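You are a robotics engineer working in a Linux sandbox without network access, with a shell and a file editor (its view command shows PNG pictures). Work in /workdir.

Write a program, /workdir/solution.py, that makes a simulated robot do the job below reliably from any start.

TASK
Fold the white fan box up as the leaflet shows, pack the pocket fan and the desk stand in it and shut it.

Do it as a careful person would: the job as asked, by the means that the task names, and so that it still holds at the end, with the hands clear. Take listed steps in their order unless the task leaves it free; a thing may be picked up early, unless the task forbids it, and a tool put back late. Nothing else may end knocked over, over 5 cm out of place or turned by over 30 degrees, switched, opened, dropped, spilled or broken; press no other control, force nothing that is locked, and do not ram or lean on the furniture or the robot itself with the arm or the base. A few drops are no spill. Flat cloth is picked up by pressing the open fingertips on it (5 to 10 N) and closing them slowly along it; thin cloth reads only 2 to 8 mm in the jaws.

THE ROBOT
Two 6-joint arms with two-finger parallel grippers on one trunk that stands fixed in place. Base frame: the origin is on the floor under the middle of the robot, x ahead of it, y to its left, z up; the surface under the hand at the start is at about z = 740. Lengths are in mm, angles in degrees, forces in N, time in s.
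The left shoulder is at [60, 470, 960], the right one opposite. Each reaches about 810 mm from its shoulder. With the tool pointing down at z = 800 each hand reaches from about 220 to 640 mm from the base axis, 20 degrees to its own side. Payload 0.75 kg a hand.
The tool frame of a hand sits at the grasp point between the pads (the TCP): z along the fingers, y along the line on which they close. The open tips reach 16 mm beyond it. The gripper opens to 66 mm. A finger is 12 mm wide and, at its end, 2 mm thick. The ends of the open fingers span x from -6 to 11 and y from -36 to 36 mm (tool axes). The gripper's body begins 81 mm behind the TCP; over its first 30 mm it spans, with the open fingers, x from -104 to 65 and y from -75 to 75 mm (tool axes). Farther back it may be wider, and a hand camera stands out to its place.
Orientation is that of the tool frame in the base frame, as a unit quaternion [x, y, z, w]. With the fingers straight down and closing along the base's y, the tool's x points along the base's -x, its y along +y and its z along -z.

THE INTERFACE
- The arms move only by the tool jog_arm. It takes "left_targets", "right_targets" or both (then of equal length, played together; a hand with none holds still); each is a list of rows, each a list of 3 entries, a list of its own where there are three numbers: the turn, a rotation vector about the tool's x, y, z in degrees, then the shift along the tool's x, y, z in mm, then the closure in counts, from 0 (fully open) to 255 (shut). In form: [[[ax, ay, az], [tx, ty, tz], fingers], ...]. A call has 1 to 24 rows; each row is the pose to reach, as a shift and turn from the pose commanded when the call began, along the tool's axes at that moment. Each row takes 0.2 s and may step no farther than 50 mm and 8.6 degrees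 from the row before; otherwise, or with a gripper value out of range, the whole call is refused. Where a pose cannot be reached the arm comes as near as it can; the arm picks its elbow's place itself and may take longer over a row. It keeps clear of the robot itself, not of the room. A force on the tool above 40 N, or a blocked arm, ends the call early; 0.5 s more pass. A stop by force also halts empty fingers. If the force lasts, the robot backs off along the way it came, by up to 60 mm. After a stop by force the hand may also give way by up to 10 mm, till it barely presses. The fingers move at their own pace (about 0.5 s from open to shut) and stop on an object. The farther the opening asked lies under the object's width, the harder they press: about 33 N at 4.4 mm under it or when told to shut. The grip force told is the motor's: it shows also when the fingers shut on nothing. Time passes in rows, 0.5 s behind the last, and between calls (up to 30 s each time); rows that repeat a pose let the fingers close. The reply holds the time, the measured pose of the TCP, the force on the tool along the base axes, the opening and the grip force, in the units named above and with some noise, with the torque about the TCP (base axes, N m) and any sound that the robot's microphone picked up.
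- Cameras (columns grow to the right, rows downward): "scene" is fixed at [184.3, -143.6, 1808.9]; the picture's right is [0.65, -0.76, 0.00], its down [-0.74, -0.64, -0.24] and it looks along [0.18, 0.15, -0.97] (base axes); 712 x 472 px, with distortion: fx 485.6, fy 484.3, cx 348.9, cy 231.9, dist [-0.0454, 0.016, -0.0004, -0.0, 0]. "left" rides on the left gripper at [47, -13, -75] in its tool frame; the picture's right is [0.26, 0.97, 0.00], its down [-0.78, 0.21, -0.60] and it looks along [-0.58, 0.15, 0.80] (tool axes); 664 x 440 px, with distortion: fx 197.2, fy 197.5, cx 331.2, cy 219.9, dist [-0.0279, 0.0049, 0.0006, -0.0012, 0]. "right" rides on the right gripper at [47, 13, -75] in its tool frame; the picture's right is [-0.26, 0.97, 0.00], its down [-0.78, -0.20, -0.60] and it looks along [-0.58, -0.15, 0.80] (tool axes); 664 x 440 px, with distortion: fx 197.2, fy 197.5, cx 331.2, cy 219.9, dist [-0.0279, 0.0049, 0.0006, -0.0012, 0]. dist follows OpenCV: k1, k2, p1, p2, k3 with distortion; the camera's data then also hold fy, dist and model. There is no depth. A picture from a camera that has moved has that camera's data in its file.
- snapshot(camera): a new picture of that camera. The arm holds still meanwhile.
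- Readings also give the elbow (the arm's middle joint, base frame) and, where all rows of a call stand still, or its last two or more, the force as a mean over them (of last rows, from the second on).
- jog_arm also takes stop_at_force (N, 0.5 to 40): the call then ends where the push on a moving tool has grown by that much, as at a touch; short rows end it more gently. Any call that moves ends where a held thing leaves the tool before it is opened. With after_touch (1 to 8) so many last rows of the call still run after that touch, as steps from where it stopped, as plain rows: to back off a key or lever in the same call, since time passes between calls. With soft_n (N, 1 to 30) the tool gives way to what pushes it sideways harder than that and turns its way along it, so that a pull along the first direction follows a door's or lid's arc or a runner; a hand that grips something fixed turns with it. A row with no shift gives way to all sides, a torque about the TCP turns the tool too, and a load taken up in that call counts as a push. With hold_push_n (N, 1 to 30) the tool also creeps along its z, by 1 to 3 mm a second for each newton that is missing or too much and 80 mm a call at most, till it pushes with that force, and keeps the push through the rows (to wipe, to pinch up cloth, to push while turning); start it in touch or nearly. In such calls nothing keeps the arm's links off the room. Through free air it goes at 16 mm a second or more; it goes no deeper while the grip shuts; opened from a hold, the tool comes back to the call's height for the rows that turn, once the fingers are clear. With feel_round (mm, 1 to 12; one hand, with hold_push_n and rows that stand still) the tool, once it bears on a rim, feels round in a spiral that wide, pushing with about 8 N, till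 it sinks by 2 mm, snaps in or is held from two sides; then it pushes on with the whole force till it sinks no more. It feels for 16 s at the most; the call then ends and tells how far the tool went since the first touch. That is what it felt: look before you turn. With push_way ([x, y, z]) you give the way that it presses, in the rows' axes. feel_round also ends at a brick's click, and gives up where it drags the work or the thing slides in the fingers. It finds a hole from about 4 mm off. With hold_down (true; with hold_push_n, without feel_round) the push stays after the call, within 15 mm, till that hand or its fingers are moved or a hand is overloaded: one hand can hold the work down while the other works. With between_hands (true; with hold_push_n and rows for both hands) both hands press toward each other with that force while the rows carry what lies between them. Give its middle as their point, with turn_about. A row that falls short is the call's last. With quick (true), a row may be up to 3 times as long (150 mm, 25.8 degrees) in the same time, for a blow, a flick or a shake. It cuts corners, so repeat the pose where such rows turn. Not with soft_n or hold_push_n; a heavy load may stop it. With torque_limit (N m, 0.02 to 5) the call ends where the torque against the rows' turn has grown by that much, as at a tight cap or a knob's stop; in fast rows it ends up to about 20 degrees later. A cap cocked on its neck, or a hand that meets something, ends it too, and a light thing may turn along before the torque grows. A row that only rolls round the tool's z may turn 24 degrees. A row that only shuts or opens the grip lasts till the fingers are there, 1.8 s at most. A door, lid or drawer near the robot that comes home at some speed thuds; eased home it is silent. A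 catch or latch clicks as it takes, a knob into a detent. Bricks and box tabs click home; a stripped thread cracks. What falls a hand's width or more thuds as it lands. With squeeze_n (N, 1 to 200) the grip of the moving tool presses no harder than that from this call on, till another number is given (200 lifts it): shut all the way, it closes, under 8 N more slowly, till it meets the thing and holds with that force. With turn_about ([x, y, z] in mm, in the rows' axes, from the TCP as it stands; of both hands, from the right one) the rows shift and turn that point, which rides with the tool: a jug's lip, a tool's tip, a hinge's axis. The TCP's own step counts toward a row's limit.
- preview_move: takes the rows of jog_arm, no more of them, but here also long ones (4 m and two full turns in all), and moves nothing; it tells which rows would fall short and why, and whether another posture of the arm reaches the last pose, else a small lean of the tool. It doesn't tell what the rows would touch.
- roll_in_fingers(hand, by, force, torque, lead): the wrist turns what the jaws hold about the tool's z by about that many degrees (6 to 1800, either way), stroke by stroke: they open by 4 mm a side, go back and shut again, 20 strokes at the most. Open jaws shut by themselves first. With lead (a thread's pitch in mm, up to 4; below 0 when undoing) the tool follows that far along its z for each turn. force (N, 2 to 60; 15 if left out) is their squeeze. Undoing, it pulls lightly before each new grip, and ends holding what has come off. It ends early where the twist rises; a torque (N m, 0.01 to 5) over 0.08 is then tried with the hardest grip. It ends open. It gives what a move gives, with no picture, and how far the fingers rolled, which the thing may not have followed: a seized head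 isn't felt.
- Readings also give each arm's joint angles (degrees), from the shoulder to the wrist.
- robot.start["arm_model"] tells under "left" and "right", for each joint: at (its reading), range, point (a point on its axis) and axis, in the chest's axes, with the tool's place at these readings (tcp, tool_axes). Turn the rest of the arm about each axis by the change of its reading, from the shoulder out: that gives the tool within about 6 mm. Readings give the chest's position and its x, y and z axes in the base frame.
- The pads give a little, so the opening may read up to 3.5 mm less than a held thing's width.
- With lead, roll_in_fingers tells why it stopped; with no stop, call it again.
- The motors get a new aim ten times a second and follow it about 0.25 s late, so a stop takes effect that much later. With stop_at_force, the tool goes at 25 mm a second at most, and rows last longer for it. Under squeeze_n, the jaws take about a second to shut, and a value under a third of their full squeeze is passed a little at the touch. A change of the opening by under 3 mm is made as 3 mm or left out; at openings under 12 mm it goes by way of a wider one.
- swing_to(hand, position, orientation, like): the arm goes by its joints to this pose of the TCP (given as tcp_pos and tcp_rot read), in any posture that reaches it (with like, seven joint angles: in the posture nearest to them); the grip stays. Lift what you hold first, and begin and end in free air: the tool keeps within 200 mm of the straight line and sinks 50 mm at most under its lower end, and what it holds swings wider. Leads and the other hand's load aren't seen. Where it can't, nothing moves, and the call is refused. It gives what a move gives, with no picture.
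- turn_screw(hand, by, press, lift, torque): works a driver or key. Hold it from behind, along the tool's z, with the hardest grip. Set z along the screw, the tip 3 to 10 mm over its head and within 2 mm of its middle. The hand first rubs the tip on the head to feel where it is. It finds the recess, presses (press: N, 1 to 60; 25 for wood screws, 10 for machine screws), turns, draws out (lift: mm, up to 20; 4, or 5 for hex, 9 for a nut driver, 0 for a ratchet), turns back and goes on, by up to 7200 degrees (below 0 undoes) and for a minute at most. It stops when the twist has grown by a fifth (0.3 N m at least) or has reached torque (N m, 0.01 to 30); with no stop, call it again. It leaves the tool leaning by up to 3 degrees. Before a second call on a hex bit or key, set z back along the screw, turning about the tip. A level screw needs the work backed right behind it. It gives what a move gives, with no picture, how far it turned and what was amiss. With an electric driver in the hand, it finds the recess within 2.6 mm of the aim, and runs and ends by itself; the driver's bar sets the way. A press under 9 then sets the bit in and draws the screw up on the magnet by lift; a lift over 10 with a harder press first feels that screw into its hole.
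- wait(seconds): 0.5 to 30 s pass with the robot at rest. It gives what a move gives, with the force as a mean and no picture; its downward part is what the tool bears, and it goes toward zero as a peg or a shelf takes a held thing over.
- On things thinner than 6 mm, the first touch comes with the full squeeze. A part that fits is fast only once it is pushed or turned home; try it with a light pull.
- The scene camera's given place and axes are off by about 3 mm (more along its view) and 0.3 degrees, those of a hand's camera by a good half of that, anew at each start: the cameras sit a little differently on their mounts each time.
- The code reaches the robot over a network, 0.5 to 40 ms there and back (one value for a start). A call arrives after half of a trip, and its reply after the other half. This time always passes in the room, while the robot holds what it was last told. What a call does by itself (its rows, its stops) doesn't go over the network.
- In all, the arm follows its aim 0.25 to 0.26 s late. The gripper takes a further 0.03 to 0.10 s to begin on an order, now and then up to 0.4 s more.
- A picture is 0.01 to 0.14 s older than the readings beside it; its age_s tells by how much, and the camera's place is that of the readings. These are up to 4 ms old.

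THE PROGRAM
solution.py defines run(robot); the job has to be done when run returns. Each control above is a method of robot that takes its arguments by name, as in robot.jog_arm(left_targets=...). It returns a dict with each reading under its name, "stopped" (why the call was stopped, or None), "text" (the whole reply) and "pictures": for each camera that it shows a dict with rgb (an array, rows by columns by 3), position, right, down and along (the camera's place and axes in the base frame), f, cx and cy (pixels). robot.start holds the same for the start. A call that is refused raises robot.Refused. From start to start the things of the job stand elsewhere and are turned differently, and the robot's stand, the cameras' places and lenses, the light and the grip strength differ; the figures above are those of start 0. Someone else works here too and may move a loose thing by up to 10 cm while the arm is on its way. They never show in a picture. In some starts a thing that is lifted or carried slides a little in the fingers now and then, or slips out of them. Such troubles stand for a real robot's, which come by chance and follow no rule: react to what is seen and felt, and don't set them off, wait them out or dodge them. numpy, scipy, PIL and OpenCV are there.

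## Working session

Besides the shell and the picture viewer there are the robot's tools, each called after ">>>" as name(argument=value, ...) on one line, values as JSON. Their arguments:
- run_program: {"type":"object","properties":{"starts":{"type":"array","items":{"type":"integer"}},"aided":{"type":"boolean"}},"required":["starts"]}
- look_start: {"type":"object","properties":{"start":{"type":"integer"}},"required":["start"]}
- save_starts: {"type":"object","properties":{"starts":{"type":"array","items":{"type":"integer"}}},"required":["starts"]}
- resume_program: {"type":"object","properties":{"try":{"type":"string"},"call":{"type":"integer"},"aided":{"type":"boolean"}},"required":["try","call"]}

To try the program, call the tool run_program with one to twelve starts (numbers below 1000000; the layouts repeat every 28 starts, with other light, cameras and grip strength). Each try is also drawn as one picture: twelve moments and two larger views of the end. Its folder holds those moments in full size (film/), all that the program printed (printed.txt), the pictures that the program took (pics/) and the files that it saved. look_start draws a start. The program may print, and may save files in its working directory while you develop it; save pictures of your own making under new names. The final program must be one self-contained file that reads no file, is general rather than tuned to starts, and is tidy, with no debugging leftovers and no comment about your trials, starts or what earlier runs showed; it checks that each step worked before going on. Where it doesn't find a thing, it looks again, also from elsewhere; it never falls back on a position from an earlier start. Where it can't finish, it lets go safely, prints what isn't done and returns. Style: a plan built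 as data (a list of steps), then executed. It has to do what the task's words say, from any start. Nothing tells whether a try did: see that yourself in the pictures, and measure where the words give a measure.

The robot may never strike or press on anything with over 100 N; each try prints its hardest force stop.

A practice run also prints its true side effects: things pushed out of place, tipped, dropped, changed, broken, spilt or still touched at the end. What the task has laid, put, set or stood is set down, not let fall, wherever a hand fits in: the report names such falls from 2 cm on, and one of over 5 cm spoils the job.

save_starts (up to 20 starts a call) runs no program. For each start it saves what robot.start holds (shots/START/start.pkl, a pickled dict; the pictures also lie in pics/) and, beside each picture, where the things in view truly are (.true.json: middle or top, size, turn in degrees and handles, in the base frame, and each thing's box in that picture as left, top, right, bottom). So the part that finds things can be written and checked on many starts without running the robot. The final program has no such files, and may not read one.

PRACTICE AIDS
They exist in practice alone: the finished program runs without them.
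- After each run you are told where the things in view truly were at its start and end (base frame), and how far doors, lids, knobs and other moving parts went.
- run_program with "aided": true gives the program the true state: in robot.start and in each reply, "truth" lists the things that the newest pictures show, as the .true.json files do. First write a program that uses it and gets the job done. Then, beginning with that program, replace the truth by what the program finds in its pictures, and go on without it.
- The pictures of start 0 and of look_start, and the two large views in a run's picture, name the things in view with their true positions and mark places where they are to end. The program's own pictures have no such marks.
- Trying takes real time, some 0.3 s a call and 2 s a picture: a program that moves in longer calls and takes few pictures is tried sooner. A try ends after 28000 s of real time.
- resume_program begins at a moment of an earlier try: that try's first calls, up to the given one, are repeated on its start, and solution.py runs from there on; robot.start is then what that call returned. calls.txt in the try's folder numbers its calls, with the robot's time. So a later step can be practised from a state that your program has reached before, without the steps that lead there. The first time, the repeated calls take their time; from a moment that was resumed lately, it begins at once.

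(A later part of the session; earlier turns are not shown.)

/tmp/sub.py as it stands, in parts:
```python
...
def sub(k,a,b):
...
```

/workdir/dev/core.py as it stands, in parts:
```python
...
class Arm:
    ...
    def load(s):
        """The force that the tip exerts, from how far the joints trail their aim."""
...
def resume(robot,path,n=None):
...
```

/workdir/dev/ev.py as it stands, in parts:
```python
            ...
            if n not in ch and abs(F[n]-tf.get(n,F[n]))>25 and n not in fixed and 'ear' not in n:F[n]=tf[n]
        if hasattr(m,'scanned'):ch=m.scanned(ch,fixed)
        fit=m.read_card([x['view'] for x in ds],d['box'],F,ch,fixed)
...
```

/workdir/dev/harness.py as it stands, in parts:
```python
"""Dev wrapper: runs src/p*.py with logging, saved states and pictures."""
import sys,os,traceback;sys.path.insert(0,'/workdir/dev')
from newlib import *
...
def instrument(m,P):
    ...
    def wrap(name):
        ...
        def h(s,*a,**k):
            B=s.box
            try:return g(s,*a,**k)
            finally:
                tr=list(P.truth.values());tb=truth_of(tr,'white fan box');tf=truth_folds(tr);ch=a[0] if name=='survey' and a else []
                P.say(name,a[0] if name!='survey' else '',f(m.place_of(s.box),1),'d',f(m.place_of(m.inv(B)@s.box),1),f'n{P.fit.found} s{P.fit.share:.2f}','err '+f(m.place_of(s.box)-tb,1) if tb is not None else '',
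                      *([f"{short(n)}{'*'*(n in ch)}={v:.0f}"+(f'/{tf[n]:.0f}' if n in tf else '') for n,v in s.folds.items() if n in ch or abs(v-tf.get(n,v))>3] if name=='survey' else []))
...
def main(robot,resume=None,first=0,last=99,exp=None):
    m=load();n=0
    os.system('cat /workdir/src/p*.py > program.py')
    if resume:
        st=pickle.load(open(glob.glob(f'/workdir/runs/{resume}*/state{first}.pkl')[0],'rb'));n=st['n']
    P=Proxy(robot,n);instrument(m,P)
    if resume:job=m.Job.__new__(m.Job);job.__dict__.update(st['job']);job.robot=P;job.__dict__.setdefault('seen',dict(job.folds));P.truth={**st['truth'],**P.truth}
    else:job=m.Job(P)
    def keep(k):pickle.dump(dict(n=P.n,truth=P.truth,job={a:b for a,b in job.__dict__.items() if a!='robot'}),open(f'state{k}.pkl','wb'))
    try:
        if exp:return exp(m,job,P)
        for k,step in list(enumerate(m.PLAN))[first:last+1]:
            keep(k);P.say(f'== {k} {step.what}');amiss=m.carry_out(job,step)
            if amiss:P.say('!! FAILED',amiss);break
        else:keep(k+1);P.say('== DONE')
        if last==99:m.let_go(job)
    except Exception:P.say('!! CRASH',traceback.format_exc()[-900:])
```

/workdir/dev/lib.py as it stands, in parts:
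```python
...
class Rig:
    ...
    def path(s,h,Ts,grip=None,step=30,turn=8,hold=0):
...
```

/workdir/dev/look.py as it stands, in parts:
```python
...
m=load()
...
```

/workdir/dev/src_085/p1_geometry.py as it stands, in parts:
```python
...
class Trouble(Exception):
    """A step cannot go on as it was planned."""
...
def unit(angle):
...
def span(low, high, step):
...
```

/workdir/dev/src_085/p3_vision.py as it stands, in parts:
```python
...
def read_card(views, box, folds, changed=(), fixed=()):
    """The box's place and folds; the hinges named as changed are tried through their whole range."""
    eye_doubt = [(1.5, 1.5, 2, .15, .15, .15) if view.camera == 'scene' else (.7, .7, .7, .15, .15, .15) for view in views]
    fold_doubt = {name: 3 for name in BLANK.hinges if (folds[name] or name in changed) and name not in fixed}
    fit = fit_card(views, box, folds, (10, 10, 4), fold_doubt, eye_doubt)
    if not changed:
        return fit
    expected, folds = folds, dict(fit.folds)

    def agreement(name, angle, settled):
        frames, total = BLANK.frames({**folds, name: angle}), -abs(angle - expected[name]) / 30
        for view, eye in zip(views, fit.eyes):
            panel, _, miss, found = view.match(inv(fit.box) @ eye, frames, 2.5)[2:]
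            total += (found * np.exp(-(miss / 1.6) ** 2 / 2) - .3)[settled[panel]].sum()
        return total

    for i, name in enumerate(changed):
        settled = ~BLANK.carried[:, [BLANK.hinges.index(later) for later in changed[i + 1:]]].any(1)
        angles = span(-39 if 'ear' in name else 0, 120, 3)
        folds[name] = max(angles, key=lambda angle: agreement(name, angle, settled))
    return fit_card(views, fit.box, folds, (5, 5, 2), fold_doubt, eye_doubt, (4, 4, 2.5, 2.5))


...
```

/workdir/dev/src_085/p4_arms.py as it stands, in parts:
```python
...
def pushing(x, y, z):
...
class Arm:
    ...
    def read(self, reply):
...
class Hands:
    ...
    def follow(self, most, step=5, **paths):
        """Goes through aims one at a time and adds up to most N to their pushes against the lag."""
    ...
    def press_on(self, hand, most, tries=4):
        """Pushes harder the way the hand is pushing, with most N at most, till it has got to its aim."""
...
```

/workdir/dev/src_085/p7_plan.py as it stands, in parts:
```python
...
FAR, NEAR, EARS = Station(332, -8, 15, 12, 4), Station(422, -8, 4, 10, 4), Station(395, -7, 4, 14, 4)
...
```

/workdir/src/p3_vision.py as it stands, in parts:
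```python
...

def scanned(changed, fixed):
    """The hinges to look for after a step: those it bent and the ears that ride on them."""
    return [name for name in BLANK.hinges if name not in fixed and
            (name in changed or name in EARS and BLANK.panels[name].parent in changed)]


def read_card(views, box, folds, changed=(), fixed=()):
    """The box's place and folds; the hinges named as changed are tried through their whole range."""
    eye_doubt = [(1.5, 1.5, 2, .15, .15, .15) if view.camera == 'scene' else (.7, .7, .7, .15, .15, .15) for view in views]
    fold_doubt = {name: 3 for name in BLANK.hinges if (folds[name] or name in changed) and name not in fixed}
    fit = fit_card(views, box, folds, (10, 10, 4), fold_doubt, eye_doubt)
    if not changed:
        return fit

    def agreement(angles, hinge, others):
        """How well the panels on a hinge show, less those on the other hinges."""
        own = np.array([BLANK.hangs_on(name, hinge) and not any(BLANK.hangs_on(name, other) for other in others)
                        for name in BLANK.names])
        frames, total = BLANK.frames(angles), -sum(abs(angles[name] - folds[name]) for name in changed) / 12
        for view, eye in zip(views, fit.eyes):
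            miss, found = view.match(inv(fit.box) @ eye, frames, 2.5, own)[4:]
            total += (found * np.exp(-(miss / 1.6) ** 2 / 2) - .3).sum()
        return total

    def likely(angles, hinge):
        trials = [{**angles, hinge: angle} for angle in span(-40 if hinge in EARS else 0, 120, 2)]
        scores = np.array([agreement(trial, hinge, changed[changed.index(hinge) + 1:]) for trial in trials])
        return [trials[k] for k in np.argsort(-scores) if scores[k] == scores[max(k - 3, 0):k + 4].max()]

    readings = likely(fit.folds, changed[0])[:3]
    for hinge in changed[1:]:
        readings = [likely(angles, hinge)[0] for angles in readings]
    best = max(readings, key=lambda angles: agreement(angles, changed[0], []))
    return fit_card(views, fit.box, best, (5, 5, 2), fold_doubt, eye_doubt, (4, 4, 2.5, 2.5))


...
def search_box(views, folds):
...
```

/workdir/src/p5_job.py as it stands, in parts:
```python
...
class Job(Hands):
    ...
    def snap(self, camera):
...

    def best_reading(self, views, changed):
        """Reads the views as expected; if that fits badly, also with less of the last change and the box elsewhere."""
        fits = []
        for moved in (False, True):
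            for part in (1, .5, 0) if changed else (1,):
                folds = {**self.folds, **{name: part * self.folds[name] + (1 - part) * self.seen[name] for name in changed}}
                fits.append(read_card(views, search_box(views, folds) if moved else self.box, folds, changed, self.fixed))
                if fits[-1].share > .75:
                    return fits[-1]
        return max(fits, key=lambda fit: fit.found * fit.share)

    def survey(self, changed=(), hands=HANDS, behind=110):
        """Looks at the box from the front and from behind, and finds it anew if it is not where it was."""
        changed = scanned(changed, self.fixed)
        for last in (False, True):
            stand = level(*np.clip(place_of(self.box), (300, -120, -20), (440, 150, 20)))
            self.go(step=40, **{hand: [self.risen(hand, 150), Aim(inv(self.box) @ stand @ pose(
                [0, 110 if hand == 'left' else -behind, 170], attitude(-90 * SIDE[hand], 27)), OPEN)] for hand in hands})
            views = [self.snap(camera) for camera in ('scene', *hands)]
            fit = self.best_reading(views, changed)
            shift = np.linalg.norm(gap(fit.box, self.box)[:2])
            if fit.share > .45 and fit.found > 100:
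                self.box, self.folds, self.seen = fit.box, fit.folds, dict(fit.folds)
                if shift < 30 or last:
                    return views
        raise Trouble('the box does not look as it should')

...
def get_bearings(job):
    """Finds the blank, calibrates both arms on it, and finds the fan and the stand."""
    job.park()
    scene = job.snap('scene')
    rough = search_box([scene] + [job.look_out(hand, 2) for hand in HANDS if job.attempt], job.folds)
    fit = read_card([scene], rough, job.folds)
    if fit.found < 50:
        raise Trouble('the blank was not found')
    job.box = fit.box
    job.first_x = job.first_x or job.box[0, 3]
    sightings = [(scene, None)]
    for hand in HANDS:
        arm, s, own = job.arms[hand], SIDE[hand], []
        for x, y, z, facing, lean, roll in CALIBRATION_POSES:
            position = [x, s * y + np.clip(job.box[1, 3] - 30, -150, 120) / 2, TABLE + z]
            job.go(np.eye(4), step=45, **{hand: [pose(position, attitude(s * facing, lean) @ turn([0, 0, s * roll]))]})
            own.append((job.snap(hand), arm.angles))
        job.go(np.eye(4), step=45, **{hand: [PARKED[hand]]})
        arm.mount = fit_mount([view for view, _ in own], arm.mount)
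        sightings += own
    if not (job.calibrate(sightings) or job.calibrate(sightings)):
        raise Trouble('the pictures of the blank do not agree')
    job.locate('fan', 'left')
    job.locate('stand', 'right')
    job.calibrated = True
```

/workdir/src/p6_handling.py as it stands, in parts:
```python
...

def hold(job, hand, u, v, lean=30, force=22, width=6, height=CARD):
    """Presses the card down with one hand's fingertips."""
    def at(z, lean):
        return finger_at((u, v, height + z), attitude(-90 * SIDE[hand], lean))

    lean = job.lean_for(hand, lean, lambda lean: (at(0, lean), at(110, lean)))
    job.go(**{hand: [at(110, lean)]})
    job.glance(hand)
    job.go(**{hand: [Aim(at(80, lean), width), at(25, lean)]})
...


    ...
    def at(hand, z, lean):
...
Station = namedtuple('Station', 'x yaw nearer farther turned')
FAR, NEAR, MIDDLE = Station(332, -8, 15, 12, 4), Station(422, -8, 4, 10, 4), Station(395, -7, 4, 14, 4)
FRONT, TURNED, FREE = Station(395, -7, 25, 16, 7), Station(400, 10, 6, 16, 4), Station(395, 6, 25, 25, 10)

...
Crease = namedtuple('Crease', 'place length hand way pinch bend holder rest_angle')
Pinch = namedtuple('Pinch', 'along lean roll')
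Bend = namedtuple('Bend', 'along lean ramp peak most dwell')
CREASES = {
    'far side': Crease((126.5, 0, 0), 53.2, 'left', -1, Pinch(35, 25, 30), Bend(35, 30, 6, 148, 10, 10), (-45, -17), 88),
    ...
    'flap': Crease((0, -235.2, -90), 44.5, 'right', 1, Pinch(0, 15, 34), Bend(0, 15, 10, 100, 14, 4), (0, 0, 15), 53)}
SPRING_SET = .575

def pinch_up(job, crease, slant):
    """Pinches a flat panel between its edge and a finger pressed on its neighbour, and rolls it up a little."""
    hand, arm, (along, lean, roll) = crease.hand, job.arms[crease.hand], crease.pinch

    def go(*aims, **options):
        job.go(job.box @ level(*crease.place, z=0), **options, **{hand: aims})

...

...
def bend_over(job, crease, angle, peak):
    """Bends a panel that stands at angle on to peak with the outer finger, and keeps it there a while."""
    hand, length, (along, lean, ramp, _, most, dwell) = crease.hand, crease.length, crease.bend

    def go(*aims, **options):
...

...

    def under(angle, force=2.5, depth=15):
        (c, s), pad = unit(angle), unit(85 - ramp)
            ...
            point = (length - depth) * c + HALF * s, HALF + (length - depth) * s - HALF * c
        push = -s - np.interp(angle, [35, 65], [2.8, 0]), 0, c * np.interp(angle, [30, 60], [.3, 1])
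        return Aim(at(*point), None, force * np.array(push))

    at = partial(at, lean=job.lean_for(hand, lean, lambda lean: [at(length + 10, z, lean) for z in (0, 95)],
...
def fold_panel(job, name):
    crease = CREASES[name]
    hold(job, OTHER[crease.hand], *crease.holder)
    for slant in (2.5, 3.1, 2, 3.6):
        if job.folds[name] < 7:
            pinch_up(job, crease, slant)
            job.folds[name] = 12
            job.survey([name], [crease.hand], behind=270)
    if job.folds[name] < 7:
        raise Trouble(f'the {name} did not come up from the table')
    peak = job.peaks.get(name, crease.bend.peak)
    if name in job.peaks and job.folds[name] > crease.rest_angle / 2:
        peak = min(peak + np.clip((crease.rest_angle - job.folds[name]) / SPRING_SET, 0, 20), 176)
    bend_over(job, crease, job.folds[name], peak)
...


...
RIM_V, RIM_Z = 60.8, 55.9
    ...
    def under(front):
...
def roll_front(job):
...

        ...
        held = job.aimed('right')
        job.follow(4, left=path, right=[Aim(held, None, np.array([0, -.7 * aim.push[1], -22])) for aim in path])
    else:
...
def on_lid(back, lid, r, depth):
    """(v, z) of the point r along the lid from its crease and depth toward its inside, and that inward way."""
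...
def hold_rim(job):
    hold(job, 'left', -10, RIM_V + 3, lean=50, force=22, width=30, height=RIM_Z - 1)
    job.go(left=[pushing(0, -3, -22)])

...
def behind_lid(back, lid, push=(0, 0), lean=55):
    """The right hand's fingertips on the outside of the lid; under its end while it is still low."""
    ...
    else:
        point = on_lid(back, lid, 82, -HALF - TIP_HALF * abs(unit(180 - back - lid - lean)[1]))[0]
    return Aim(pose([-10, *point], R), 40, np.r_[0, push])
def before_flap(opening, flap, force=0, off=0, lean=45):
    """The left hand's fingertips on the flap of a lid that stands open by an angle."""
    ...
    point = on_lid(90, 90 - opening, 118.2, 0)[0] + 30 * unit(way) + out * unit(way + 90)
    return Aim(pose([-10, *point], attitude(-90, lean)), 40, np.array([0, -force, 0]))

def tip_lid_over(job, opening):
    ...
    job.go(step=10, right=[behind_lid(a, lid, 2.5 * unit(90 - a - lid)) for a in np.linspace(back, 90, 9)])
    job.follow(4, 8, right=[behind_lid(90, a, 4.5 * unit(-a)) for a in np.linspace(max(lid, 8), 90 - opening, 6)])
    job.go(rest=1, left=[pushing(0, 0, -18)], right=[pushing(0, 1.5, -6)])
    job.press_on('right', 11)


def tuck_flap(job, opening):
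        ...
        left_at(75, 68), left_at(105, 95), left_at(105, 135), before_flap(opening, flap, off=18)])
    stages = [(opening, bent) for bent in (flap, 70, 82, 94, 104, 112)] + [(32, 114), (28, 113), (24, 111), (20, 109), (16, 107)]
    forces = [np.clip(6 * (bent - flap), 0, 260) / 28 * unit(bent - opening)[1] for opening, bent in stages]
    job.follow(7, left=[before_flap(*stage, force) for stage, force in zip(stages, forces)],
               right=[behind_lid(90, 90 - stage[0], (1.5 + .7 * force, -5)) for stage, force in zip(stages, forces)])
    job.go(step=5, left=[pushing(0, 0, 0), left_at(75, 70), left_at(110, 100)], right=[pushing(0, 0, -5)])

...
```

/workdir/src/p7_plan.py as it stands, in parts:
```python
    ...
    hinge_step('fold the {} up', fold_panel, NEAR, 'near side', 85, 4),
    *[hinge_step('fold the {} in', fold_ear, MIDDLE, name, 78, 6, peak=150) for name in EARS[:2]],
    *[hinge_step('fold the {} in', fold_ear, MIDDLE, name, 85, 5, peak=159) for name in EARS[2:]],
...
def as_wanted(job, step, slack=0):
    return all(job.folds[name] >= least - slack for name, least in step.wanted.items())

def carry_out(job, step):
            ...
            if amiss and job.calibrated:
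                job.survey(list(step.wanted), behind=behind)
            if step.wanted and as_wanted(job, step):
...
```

View /tmp/m.png

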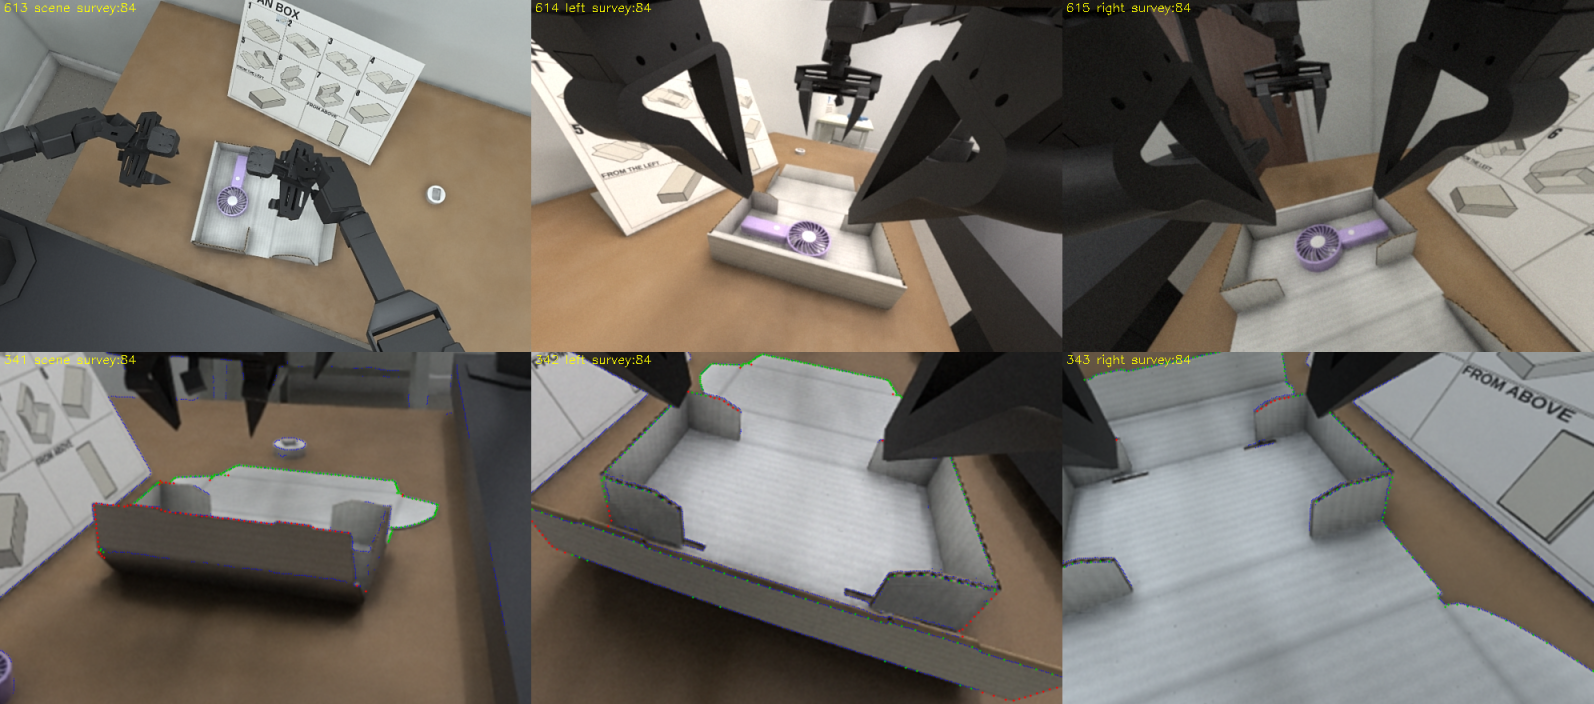

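```bash
cd /workdir
cat > /tmp/e.py <<'E'
import sys;sys.path.insert(0,'/workdir/dev')
from sub import sub
# scan bounds
sub(3,'''def scanned(changed, fixed):
    """The hinges to look for after a step: those it bent and the ears that ride on them."""
    return [name for name in BLANK.hinges if name not in fixed and
            (name in changed or 'ear' in name and BLANK.panels[name].parent in changed)]


'''.replace("'ear' in name","name in EARS"),'')
sub(3,'''def read_card(views, box, folds, changed=(), fixed=()):
    """The box's place and folds; the hinges named as changed are tried through their whole range."""
''','''def read_card(views, box, folds, bounds, fixed=()):
    """The box's place and folds; the hinges in bounds are tried at all angles up to their bound."""
    changed = list(bounds)
''')
sub(3,"span(-40 if hinge in EARS else 0, 120, 2)","span(-40 if hinge in EARS else 0, bounds[hinge], 2)")
sub(5,"read_card([scene], rough, job.folds)","read_card([scene], rough, job.folds, {})")
sub(5,'''    def best_reading(self, views, changed):
        """Reads the views as expected; if that fits badly, also with less of the last change and the box elsewhere."""
        fits = []
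        for moved in (False, True):
            for part in (1, .5, 0) if changed else (1,):
                folds = {**self.folds, **{name: part * self.folds[name] + (1 - part) * self.seen[name] for name in changed}}
                fits.append(read_card(views, search_box(views, folds) if moved else self.box, folds, changed, self.fixed))
''','''    def best_reading(self, views, wanted):
        """Reads the views as expected; if that fits badly, also with less of the last change and the box elsewhere."""
        ears = {name: self.folds[name] for name in EARS if BLANK.panels[name].parent in wanted}
        bounds = {name: angle + 30 for name, angle in {**wanted, **ears}.items() if name not in self.fixed}
        fits = []
        for moved in (False, True):
            for part in (1, .5, 0) if bounds else (1,):
                folds = {**self.folds, **{name: part * self.folds[name] + (1 - part) * self.seen[name] for name in bounds}}
                fits.append(read_card(views, search_box(views, folds) if moved else self.box, folds, bounds, self.fixed))
''')
sub(5,"def survey(self, changed=(), hands=HANDS, behind=110):","def survey(self, wanted=None, hands=HANDS, behind=110):")
sub(5,"        changed = scanned(changed, self.fixed)\n","")
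sub(5,"self.best_reading(views, changed)","self.best_reading(views, wanted or {})")
s=open('/workdir/src/p7_plan.py').read().replace('list(step.wanted)','step.wanted');open('/workdir/src/p7_plan.py','w').write(s)
# holder, pinch, bend
sub(6,"lean=30, force=22, width=6","lean=30, force=18, width=6")
sub(6,"np.array([0, -.7 * aim.push[1], -22])","np.array([0, -.7 * aim.push[1], -19])")
sub(6,"Pinch = namedtuple('Pinch', 'along lean roll')\nBend = namedtuple('Bend', 'along lean ramp peak most dwell')",
"Pinch = namedtuple('Pinch', 'along lean slant roll')\nBend = namedtuple('Bend', 'along lean ramp peak force lift most dwell')")
f='/workdir/src/p6_handling.py';s=open(f).read();a=s.index('CREASES = {');b=s.index('SPRING_SET =')
s=s[:a]+'''WING = Pinch(0, 15, 2.9, 34), Bend(0, 15, 10, 172, 2.5, 2.5, 8, 4), (0, 0, 15), 97
CREASES = {
    'far side': Crease((126.5, 0, 0), 53.2, 'left', -1, Pinch(35, 25, 2.5, 30), Bend(35, 30, 6, 148, 2.5, 2.5, 10, 10), (-45, -17), 88),
    'near side': Crease((-126.5, 0, 180), 53.2, 'left', 1, Pinch(-45, 0, 2.5, 30), Bend(-35, 15, 6, 148, 2.5, 2.5, 9, 10), (45, -17), 88),
    'inner': Crease((0, 123.9, 90), 51.6, 'left', -1, Pinch(30, 0, 2.5, 30), Bend(-30, 5, 10, 90, 6, 1, 16, 4), (-30, -12, 38), 35),
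    'far wing': Crease((122, -191, 0), 45, 'right', 1, *WING),
    'near wing': Crease((-122, -191, 180), 45, 'right', -1, *WING),
    'flap': Crease((0, -235.2, -90), 44.5, 'right', 1, WING[0], Bend(0, 15, 10, 102, 8, -3, 14, 4), (0, 0, 15), 55)}
'''+s[b:]
open(f,'w').write(s)
sub(6,"(along, lean, roll) = crease.hand","(along, lean, _, roll) = crease.hand")
sub(6,"(along, lean, ramp, _, most, dwell) = crease.hand","(along, lean, ramp, _, force, lift, most, dwell) = crease.hand")
sub(6,"def under(angle, force=2.5, depth=15):","def under(angle, effort=1, depth=15):")
sub(6,'''        push = -s - np.interp(angle, [35, 65], [2.8, 0]), 0, c * np.interp(angle, [30, 60], [.3, 1])
        return Aim(at(*point), None, force * np.array(push))
''','''        push = -force * s - np.interp(angle, [35, 65], [7, 0]), 0, lift * c * np.interp(angle, [30, 60], [.3, 1])
        return Aim(at(*point), None, effort * np.array(push))
''')
sub(6,'''    crease = CREASES[name]
    hold(job, OTHER[crease.hand], *crease.holder)
    for slant in (2.5, 3.1, 2, 3.6):
        if job.folds[name] < 7:
            pinch_up(job, crease, slant)
            job.folds[name] = 12
            job.survey([name], [crease.hand], behind=270)
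    if job.folds[name] < 7:
        raise Trouble(f'the {name} did not come up from the table')
''','''    crease = CREASES[name]
    for change in (0, .6, -.5, 1.1, None):
        if not job.arms[OTHER[crease.hand]].push.any():
            hold(job, OTHER[crease.hand], *crease.holder)
        if job.folds[name] >= 7:
            break
        if change is None:
            raise Trouble(f'the {name} did not come up from the table')
        pinch_up(job, crease, crease.pinch.slant + change)
        job.folds[name] = 12
        job.survey({name: 12}, [crease.hand], behind=270)
''')
sub(6,"Station(395, -7, 4, 14, 4)","Station(402, -7, 4, 10, 4)")
sub(6,"Station(395, -7, 25, 16, 7)","Station(395, -7, 25, 18, 7)")
# lid
sub(6,"point = on_lid(back, lid, 82, -HALF - TIP_HALF * abs(unit(180 - back - lid - lean)[1]))[0]",
"r = np.interp(back + lid, [58, 90], [82, 55])\n        point = on_lid(back, lid, r, -HALF - TIP_HALF * abs(unit(180 - back - lid - lean)[1]))[0]")
sub(6,"job.follow(4, 8, right=[behind_lid(90, a, 4.5 * unit(-a))","job.follow(5, 8, right=[behind_lid(90, a, 6 * unit(-a))")
sub(6,"    job.go(rest=1, left=[pushing(0, 0, -18)], right=[pushing(0, 1.5, -6)])\n    job.press_on('right', 11)\n","    job.go(rest=1, left=[pushing(0, 0, -18)], right=[pushing(0, 1.5, -7)])\n")
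sub(6,'''    stages = [(opening, bent) for bent in (flap, 70, 82, 94, 104, 112)] + [(32, 114), (28, 113), (24, 111), (20, 109), (16, 107)]
    forces = [np.clip(6 * (bent - flap), 0, 260) / 28 * unit(bent - opening)[1] for opening, bent in stages]
    job.follow(7, left=[before_flap(*stage, force) for stage, force in zip(stages, forces)],
               right=[behind_lid(90, 90 - stage[0], (1.5 + .7 * force, -5)) for stage, force in zip(stages, forces)])
''','''    [job.snap(c) for c in ('scene','left','right')]
    stages = [(opening, bent) for bent in (flap, 70, 82, 94, 104, 112)] + [(32, 114), (28, 113), (24, 111), (20, 109), (16, 107)]
    forces = [np.clip(6 * (bent - flap), 0, 280) / 28 * unit(bent - opening)[1] for opening, bent in stages]
    job.follow(np.array([0, 7, 0]), left=[before_flap(*stage, force) for stage, force in zip(stages, forces)],
               right=[behind_lid(90, 90 - stage[0], (1.5 + .8 * force, -5 - .3 * force)) for stage, force in zip(stages, forces)])
    [job.snap(c) for c in ('scene','left','right')]
''')
sub(6,"np.array([0, -force, 0]))","np.array([0, -force, -1]))")
sub(6,"force=22, width=30, height=RIM_Z - 1)\n    job.go(left=[pushing(0, -3, -22)])","force=20, width=30, height=RIM_Z - 1)\n    job.go(left=[pushing(0, -2, -20)])")
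E
python3 /tmp/e.py
sed -i "s/ch=a\[0\] if name=='survey' and a else \[\]/ch=list(a[0]) if name=='survey' and a else []/" dev/harness.py
sed -i "s/        if hasattr(m,'scanned'):ch=m.scanned(ch,fixed)/        ch={c:max(F[c],tf.get(c,0))+25 for c in ch}/" dev/ev.py
for s in 22 5 0 1; do dev/go "resume='087_start$s',first=20"; done
python3 - <<'E'
import re
f='/workdir/dev/harness.py';s=open(f).read()
s=s.replace("""        st=pickle.load(open(glob.glob(f'/workdir/runs/{resume}*/state{first}.pkl')[0],'rb'));n=st['n']""",
"""        here=os.path.basename(os.getcwd());k=here.split('_start')[-1] if '_start' in here else ''
        fs=[f for r in resume.split() for f in glob.glob(f'/workdir/runs/{r}*/state{first}.pkl')]
        sts=[pickle.load(open(f,'rb')) for f in fs]
        near=lambda st:sum(np.abs(st['job']['arms'][h].angles-np.array(robot.start[h+'_joint angles'])[m.JOINTS]).sum() for h in m.HANDS)
        st=min(sts,key=near);n=st['n'];assert near(st)<3,near(st)""")
open(f,'w').write(s)
f='/workdir/dev/go';s=open(f).read()
s=s.replace("""    f=glob.glob(f"/workdir/runs/{a['resume']}*/state{a['first']}.pkl")[0];print(f.split('/')[-2],pickle.load(open(f,'rb'))['n'])""",
"""    for r in a['resume'].split():
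        for f in sorted(glob.glob(f"/workdir/runs/{r}*/state{a['first']}.pkl")):print(f.split('/')[-2],pickle.load(open(f,'rb'))['n'])""")
open(f,'w').write(s)
E
dev/go "resume='087 085_start3',first=20"
```

```text
087_start22 742
087_start5 607
087_start0 645
087_start1 643
087_start0 645
087_start1 643
087_start22 742
087_start5 607
085_start3 751
```

>>> resume_program(try="085_start3", call=751, aided=true)

```text
start 3: the program ran to its end; ended at 1441 s after 181 calls; force stops 0; side effects: none; picture: runs/088_start3/film.png
truly, at the start (base frame, mm): white fan box middle [313.0, -4.0, 741.0], turned 173.0 degrees; pocket fan middle [412.0, 351.0, 751.0], turned -97.0 degrees; white fan box inside top [313.0, -5.0, 743.0], turned 173.0 degrees; desk stand middle [410.0, -344.0, 748.0], turned -180.0 degrees; white fan box inner wall middle [331.0, 145.0, 741.0], turned to -0.0 degrees (shut 90.0, open 0.0); white fan box back wall middle [302.0, -94.0, 741.0], turned to -0.0 degrees (shut 90.0, open 0.0); white fan box wall top middle [328.0, 116.0, 741.0], turned to -0.0 degrees (shut 90.0, open 0.0); white fan box lid middle [291.0, -179.0, 741.0], turned to -0.0 degrees (shut 90.0, open 0.0); white fan box left front ear middle [476.0, 67.0, 741.0], turned to -0.0 degrees (shut 90.0, open 0.0); white fan box front wall middle [324.0, 86.0, 741.0], turned to -0.0 degrees (shut 90.0, open 0.0); white fan box left back ear middle [454.0, -112.0, 741.0], turned to 0.0 degrees (shut 90.0, open 0.0); white fan box left lid wing middle [432.0, -199.0, 741.0], turned to 0.0 degrees (shut 90.0, open 0.0); white fan box lid flap middle [282.0, -259.0, 741.0], turned to -0.0 degrees (shut 90.0, open 0.0); white fan box left side middle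 [465.0, -22.0, 741.0], turned to 0.0 degrees (shut 90.0, open 0.0); leaflet middle [662.0, -98.0, 873.0], turned -91.0 degrees
truly, at the end (base frame, mm): white fan box middle [397.0, 38.0, 741.0], turned -176.0 degrees; pocket fan middle [422.0, 35.0, 754.0], turned 3.0 degrees; white fan box inside top [397.0, 37.0, 743.0], turned -176.0 degrees; desk stand middle [315.0, 31.0, 751.0], turned 165.0 degrees; white fan box wall top middle [393.0, 99.0, 794.0], turned to 93.7 degrees (shut 90.0, open 0.0); white fan box front wall middle [393.0, 103.0, 768.0], turned to 89.5 degrees (shut 90.0, open 0.0); white fan box inner wall middle [394.0, 96.0, 768.0], turned to 85.5 degrees (shut 90.0, open 0.0); white fan box right lid wing middle [281.0, -38.0, 839.0], turned to 93.4 degrees (shut 90.0, open 0.0); white fan box lid middle [403.0, -50.0, 839.0], turned to 51.7 degrees (shut 90.0, open 0.0); white fan box lid flap middle [401.0, -23.0, 912.0], turned to 38.3 degrees (shut 90.0, open 0.0); white fan box right back ear middle [304.0, -30.0, 768.0], turned to 86.9 degrees (shut 90.0, open 0.0); white fan box back wall middle [403.0, -43.0, 761.0], turned to 48.5 degrees (shut 90.0, open 0.0); white fan box right side middle [271.0, 30.0, 768.0], turned to 89.7 degrees (shut 90.0, open 0.0)
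truly, parts that move: white fan box inner wall turns from 90 (shut) to 0 (open) degrees: -0 at the start, -0 to 85.5 on the way, 85.5 at the end; white fan box back wall turns from 90 (shut) to 0 (open) degrees: -0 at the start, -0 to 90.5 on the way, 48.5 at the end; white fan box wall top turns from 90 (shut) to 0 (open) degrees: -0 at the start, -0 to 94 on the way, 93.7 at the end; white fan box lid turns from 90 (shut) to 0 (open) degrees: -0 at the start, -0 to 87.9 on the way, 51.7 at the end; white fan box left front ear turns from 90 (shut) to 0 (open) degrees: -0 at the start, -0 to -0 on the way, -0 at the end; white fan box front wall turns from 90 (shut) to 0 (open) degrees: -0 at the start, -0 to 90.5 on the way, 89.5 at the end; white fan box left back ear turns from 90 (shut) to 0 (open) degrees: 0 at the start, 0 to 90.1 on the way, 87.1 at the end; white fan box left lid wing turns from 90 (shut) to 0 (open) degrees: 0 at the start, 0 to 101.8 on the way, 100.9 at the end
```

>>> resume_program(try="087_start22", call=742, aided=true)

```text
start 22: the program ran to its end; ended at 1480 s after 181 calls; force stops 1, the hardest at 40 N; side effects: none; picture: runs/089_start22/film.png
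truly, at the start (base frame, mm): white fan box middle [445.0, 54.0, 741.0], turned 167.0 degrees; pocket fan middle [448.0, 418.0, 751.0], turned 18.0 degrees; white fan box inside top [445.0, 53.0, 743.0], turned 167.0 degrees; desk stand middle [614.0, -264.0, 748.0], turned 168.0 degrees; white fan box right lid wing middle [268.0, -89.0, 741.0], turned to 0.0 degrees (shut 90.0, open 0.0); white fan box lid middle [406.0, -118.0, 741.0], turned to -0.0 degrees (shut 90.0, open 0.0); white fan box back wall middle [425.0, -34.0, 741.0], turned to -0.0 degrees (shut 90.0, open 0.0); white fan box right back ear middle [276.0, 0.0, 741.0], turned to 0.0 degrees (shut 90.0, open 0.0); white fan box lid flap middle [388.0, -197.0, 741.0], turned to -0.0 degrees (shut 90.0, open 0.0); white fan box right side middle [296.0, 88.0, 741.0], turned to 0.0 degrees (shut 90.0, open 0.0); white fan box right front ear middle [316.0, 176.0, 741.0], turned to -0.0 degrees (shut 90.0, open 0.0); white fan box left lid wing middle [544.0, -152.0, 741.0], turned to 0.0 degrees (shut 90.0, open 0.0); white fan box inner wall middle [479.0, 201.0, 741.0], turned to -0.0 degrees (shut 90.0, open 0.0); white fan box wall top middle [472.0, 172.0, 741.0], turned to -0.0 degrees (shut 90.0, open 0.0); white fan box left back ear middle [575.0, -67.0, 741.0], turned to 0.0 degrees (shut 90.0, open 0.0); white fan box front wall middle [466.0, 143.0, 741.0], turned to -0.0 degrees (shut 90.0, open 0.0)
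truly, at the end (base frame, mm): white fan box middle [409.0, 34.0, 741.0], turned -173.0 degrees; pocket fan middle [438.0, 32.0, 754.0], turned 7.0 degrees; white fan box inside top [409.0, 33.0, 743.0], turned -173.0 degrees; desk stand middle [327.0, 22.0, 751.0], turned 156.0 degrees; white fan box wall top middle [401.0, 95.0, 795.0], turned to 89.0 degrees (shut 90.0, open 0.0); white fan box front wall middle [401.0, 98.0, 768.0], turned to 89.5 degrees (shut 90.0, open 0.0); white fan box inner wall middle [402.0, 91.0, 769.0], turned to 90.2 degrees (shut 90.0, open 0.0); white fan box right lid wing middle [299.0, -44.0, 839.0], turned to 98.4 degrees (shut 90.0, open 0.0); white fan box lid middle [420.0, -49.0, 840.0], turned to 52.4 degrees (shut 90.0, open 0.0); white fan box lid flap middle [416.0, -18.0, 912.0], turned to 35.4 degrees (shut 90.0, open 0.0); white fan box right back ear middle [321.0, -39.0, 768.0], turned to 88.8 degrees (shut 90.0, open 0.0); white fan box back wall middle [419.0, -46.0, 762.0], turned to 51.1 degrees (shut 90.0, open 0.0); white fan box right side middle [284.0, 18.0, 768.0], turned to 90.7 degrees (shut 90.0, open 0.0)
truly, parts that move: white fan box right lid wing turns from 90 (shut) to 0 (open) degrees: 0 at the start, 0 to 172 on the way, 98.4 at the end; white fan box lid turns from 90 (shut) to 0 (open) degrees: -0 at the start, -0.2 to 88 on the way, 52.4 at the end; white fan box back wall turns from 90 (shut) to 0 (open) degrees: -0 at the start, -0.3 to 90.6 on the way, 51.1 at the end; white fan box right back ear turns from 90 (shut) to 0 (open) degrees: 0 at the start, -23.2 to 158.4 on the way, 88.8 at the end; white fan box lid flap turns from 90 (shut) to 0 (open) degrees: -0 at the start, -0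 to 79 on the way, 35.4 at the end; white fan box right side turns from 90 (shut) to 0 (open) degrees: 0 at the start, 0 to 144.6 on the way, 90.7 at the end; white fan box right front ear turns from 90 (shut) to 0 (open) degrees: -0 at the start, -23.2 to 151.2 on the way, 89.6 at the end; white fan box left lid wing turns from 90 (shut) to 0 (open) degrees: 0 at the start, 0 to 172 on the way, 99.2 at the end
```

```bash
cd /workdir; dev/w 088 755 792 | grep -v "survey:";  dev/w 089 746 783 | grep -v "survey:"
```

```text
## runs/088_start3
755 hold:12 l:-9.1,61.8,57.7 e0.9,1.2,-1.1 w30 p0,0,-20 F0,1,23 |389,28,6
756 hold_rim:451 l:-9.0,61.7,57.6 e1.0,1.2,-1.1 w30 p0,-2,-20 F-1,4,23 |389,28,6
757 tip_lid_over:502 r:-12.3,-214.2,50.6 e-2.3,-0.7,-2.1 w40 p0,0,0 F-5,-2,3 |389,28,6
758 tip_lid_over:503 r:-8.0,-66.4,109.2 e2.0,-1.2,-0.2 w40 p-0,2,-0 F-7,-5,3 |389,28,6 back=89 lid=6 Fbe=90 Nbe=90
759 tip_lid_over:504 r:-9.5,-60.3,109.8 e0.5,-0.2,0.5 w40 p-0,6,-1 F-5,-7,3 |389,28,6 lid=9
760 tip_lid_over:504 r:-7.0,-53.8,105.2 e3.0,-3.2,-2.5 w40 p-0,6,-2 F-6,-8,4 | 389,28,743,6 tilt1 lid=15
761 tip_lid_over:504 r:-7.3,-44.5,103.5 e2.8,-2.9,-1.0 w40 p-1,6,-2 F-5,-8,4 | 389,28,743,6 tilt1 lid=24
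762 tip_lid_over:504 r:-7.5,-36.6,99.0 e2.5,-3.3,-0.8 w40 p-2,7,-3 F-6,-8,4 | 389,28,743,6 tilt1 lid=33
763 tip_lid_over:504 r:-7.3,-31.9,93.3 e2.7,-4.9,-1.6 w40 p-3,7,-3 F-4,-8,5 |389,28,6 lid=42
764 tip_lid_over:504 r:-7.7,-25.7,86.6 e2.4,-4.3,-2.4 w40 p-3,8,-3 F-4,-8,5 |389,28,6 lid=53
765 tip_lid_over:505 l:-8.4,61.7,57.7 e1.6,1.1,-1.0 w30 p0,0,-18 F-2,2,22 r:-8.0,-24.8,84.2 e2.0,-3.5,-4.8 w40 p-0,2,-7 F-2,-2,6 |389,28,6 lid=56
766 tuck_flap:514 l:-9.8,67.7,138.1 e0.2,1.4,-0.4 w40 p0,0,-1 F-5,5,2 |389,28,6
770 tuck_flap:519 l:-9.5,61.7,121.9 e0.5,-0.2,0.9 w40 p0,0,-1 F-3,3,3 r:-8.4,-24.4,83.5 e1.7,-3.0,-5.6 w40 p-0,2,-5 F-6,-4,5 |389,28,6
771 tuck_flap:519 l:-9.5,57.9,112.6 e0.5,-0.4,2.8 w40 p0,-2,-1 F-4,5,3 r:-8.8,-23.9,83.4 e1.2,-2.5,-5.6 w40 p-0,4,-6 F-5,-5,4 |389,29,6 flap=55
772 tuck_flap:519 l:-8.2,53.8,107.4 e1.8,-0.4,3.5 w40 p0,-5,-1 F-4,9,4 r:-8.8,-23.7,83.1 e1.2,-2.3,-5.9 w40 p-0,7,-6 F-3,-6,5 |389,29,6 lid=58 flap=68
773 tuck_flap:519 l:-8.0,50.4,104.4 e2.0,-0.1,4.2 w41 p0,-8,-1 F-6,11,5 r:-8.7,-23.5,82.9 e1.3,-2.1,-6.1 w40 p-0,10,-7 F-3,-8,5 |389,29,6 flap=77
774 tuck_flap:519 l:-6.5,48.3,101.8 e3.5,1.5,4.2 w41 p0,-9,-1 F-6,13,5 r:-7.5,-24.3,82.7 e2.5,-2.9,-6.3 w40 p-0,12,-8 F-2,-9,7 |390,29,6 lid=62 flap=79
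775 tuck_flap:519 l:-5.6,46.4,98.9 e4.5,2.8,3.0 w40 p0,-10,-1 F-7,15,4 r:-6.4,-25.6,82.2 e3.6,-4.2,-6.8 w40 p-0,13,-8 F-5,-12,8 |391,28,6 back=85 lid=66 flap=80
776 tuck_flap:519 l:-4.6,46.1,92.9 e5.3,0.4,4.9 w40 p0,-11,-1 F-1,9,6 r:-5.7,-25.2,80.7 e4.3,-6.0,-5.6 w40 p-0,15,-8 F-5,-12,7 |392,27,6 lid=69 flap=85
777 tuck_flap:519 l:-4.7,47.6,86.0 e5.3,-0.9,5.6 w40 p0,-11,-1 F2,8,3 r:-7.0,-20.4,80.1 e3.1,-3.1,-3.3 w40 p-0,16,-8 F-4,-11,7 |393,24,7 lid=73 flap=77
778 tuck_flap:519 l:-5.3,48.5,78.3 e4.7,-2.7,5.6 w40 p0,-11,-1 F1,2,4 r:-11.7,-13.8,77.4 e-1.6,1.7,-2.9 w40 p-0,16,-8 F-5,-7,5 |392,21,7 lid=77 flap=64
779 tuck_flap:519 l:-9.2,47.0,72.1 e0.8,-6.4,7.2 w40 p0,-10,-1 F2,1,4 r:-20.5,-5.8,72.2 e-10.5,8.1,-5.0 w40 p-0,16,-8 F-4,-6,4 |390,19,6 back=89 lid=81 flap=56
780 tuck_flap:519 l:-9.8,47.7,66.0 e0.2,-7.3,9.2 w40 p0,-8,-1 F-1,1,7 r:-23.7,-1.6,68.2 e-13.7,10.9,-5.6 w40 p-0,14,-8 F-6,-6,4 |390,19,6 lid=85 flap=47
784 tuck_flap:522 l:-10.6,108.7,103.1 e-0.5,-1.3,3.1 w40 p0,0,0 F4,-4,-6 r:-10.8,-13.8,65.9 e-0.8,-1.3,-7.9 w40 p0,0,-5 F-0,-1,2 |390,19,6
785 shut_lid:531 r:-6.0,-10.4,62.3 e4.0,-1.5,4.8 w40 p0,0,-7 F-7,-8,16 |390,20,6 back=90 lid=86 flap=26
786 shut_lid:532 r:-6.3,-10.4,61.4 e3.7,-1.5,4.0 w40 p0,0,-15 F-7,-8,22 |390,20,6 flap=19
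787 shut_lid:533 r:-10.0,-9.3,152.1 e-0.0,-0.3,2.1 w40 p0,0,0 F-0,-0,-4 |389,28,6 back=70 lid=56 flap=38
788 shut_lid:535 |389,28,6 back=69
792 survey  397.0,25.0,5.9 d -0.8,-2.8,-0.2 n229 s0.35 err 7.0,-3.0,-0.1 rim=90/94 inner=90/85 back*=47/47 lid*=51/50 Ffe=84/90 Fw=107/102 Nfe=82/90 Nbe=82/87 Nw=91/94
## runs/089_start22
746 hold:12 l:-8.0,61.8,57.2 e2.0,1.2,-1.6 w30 p0,0,-20 F-4,5,23 |406,24,10
747 hold_rim:451 l:-8.0,61.7,57.2 e2.0,1.1,-1.6 w30 p0,-2,-20 F-4,7,22 |406,24,10
748 tip_lid_over:502 r:-12.0,-217.2,47.5 e-2.0,-1.4,-1.0 w40 p0,0,0 F-7,-1,4 |406,24,10
749 tip_lid_over:503 r:-6.7,-68.6,108.6 e3.3,-1.9,-0.8 w40 p-0,2,-0 F-7,-6,2 |406,24,10 lid=6 back=87
750 tip_lid_over:504 r:-8.4,-59.2,109.8 e1.6,0.8,0.5 w40 p-0,6,-1 F-7,-6,2 |406,24,10 lid=9 back=90
751 tip_lid_over:504 r:-5.7,-54.2,106.4 e4.3,-3.6,-1.3 w40 p-0,5,-2 F-7,-7,3 |406,24,10 lid=14
752 tip_lid_over:504 r:-6.6,-44.7,101.8 e3.4,-3.1,-2.7 w40 p-2,6,-2 F-6,-8,4 |406,24,10 lid=24 Nbe=92
753 tip_lid_over:504 r:-6.9,-36.9,97.6 e3.1,-3.7,-2.3 w40 p-3,7,-2 F-5,-7,4 |406,24,10 lid=33
754 tip_lid_over:504 r:-6.9,-30.5,93.1 e3.2,-3.6,-1.8 w40 p-4,7,-2 F-6,-8,4 |406,24,10 lid=42
755 tip_lid_over:504 r:-7.4,-24.8,87.3 e2.6,-3.4,-1.7 w40 p-5,7,-3 F-6,-6,4 |406,24,10 lid=52
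756 tip_lid_over:505 l:-7.8,60.9,57.3 e2.2,0.3,-1.4 w30 p0,0,-18 F0,2,21 r:-7.8,-23.8,84.4 e2.2,-2.4,-4.7 w40 p-0,2,-7 F-2,-3,7 |406,24,10 lid=56
757 tuck_flap:514 l:-9.3,63.5,143.7 e0.7,-0.7,0.2 w40 p0,0,-1 F-4,5,2 |406,23,10
761 tuck_flap:519 l:-12.1,62.9,123.7 e-2.1,0.9,-1.9 w40 p0,0,-1 F1,1,2 r:-8.4,-23.6,83.1 e1.6,-2.2,-5.9 w40 p-0,2,-5 F-2,-3,4 |406,24,10
762 tuck_flap:519 l:-9.7,55.6,113.3 e0.2,-2.7,3.6 w40 p0,-4,-1 F-4,7,4 r:-9.2,-22.7,82.9 e0.9,-1.3,-6.1 w40 p-0,5,-6 F-1,-3,3 |406,24,10 lid=58 flap=50
763 tuck_flap:519 l:-7.6,50.5,109.7 e2.4,-3.7,5.8 w40 p0,-5,-1 F-3,6,3 r:-10.4,-21.6,82.0 e-0.4,-0.2,-7.1 w40 p-0,7,-7 F-5,-4,4 |406,24,10 lid=61 flap=54
764 tuck_flap:519 l:-7.7,46.7,105.6 e2.3,-3.7,5.4 w40 p0,-7,-1 F-3,7,5 r:-13.2,-18.8,81.5 e-3.1,2.6,-7.6 w40 p-0,9,-8 F-3,-5,3 |406,24,10 lid=66 back=88
765 tuck_flap:519 l:-7.3,42.7,102.6 e2.7,-4.1,5.0 w40 p0,-7,-1 F-3,7,5 r:-13.8,-18.0,81.5 e-3.7,3.4,-7.6 w40 p-0,9,-8 F-4,-4,4 |406,23,10 lid=71 back=85
766 tuck_flap:519 l:-6.5,39.3,100.9 e3.6,-4.3,5.1 w40 p0,-6,-1 F-5,6,3 r:-14.5,-17.3,81.2 e-4.5,4.1,-7.9 w40 p-0,9,-8 F-1,-2,2 |407,20,9 flap=51
767 tuck_flap:519 l:-9.8,44.1,88.9 e0.2,-1.6,1.0 w40 p0,-5,-1 F0,1,3 r:-18.1,-14.9,75.6 e-8.0,4.4,-10.7 w40 p-0,8,-8 F-3,-3,2 |406,19,9 lid=76 back=88 flap=47
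768 tuck_flap:519 l:-10.4,45.6,82.6 e-0.5,-2.9,2.2 w40 p0,-4,-1 F1,-0,3 r:-18.3,-13.9,72.3 e-8.3,3.3,-11.1 w40 p-0,6,-8 F-6,-3,3 |406,19,9 lid=79
769 tuck_flap:519 l:-11.2,48.4,74.3 e-1.2,-2.9,1.6 w40 p0,-3,-1 F-0,-0,3 r:-17.6,-12.2,68.9 e-7.6,3.3,-11.4 w40 p-0,5,-8 F-7,-4,4 |406,19,9 lid=82
770 tuck_flap:519 l:-11.5,50.2,66.8 e-1.5,-3.1,1.9 w40 p0,-3,-1 F-1,1,5 r:-18.2,-12.5,64.9 e-8.1,1.4,-12.2 w40 p-0,4,-8 F-6,-4,4 |406,19,9 lid=84 back=90 flap=43
771 tuck_flap:519 l:-11.4,50.6,64.9 e-1.4,-4.4,8.1 w40 p0,-3,-1 F-3,3,10 r:-16.5,-11.3,63.4 e-6.5,1.2,-10.4 w40 p-0,4,-8 F-6,-4,6 |406,19,9 lid=86 flap=33
775 tuck_flap:522 l:-12.1,109.5,100.4 e-2.0,-0.5,0.4 w40 p0,0,0 F4,-5,-5 r:-11.9,-13.5,63.8 e-1.9,-1.0,-10.0 w40 p0,0,-5 F-3,-2,3 |406,19,9 lid=85 flap=36
776 shut_lid:531 r:-4.8,-11.1,62.4 e5.2,-2.2,4.9 w40 p0,0,-7 F-7,-7,18 |406,19,9 flap=27
777 shut_lid:532 r:-4.8,-11.1,62.0 e5.2,-2.1,4.5 w40 p0,0,-15 F-6,-6,23 |406,19,9 lid=86 flap=22
778 shut_lid:533 r:-8.2,-10.0,148.1 e1.8,-1.1,-1.9 w40 p0,0,0 F0,-0,-4 |406,24,10 lid=56 back=71 flap=35
779 shut_lid:535 |406,24,10
783 survey  403.0,24.8,10.9 d -2.3,-2.5,0.5 n29 s0.04 err -3.0,0.8,0.9 back*=56/51 lid*=43/51 flap=42/36 Fbe=93/89 Nfe=86/90 Nbe=95/89
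```

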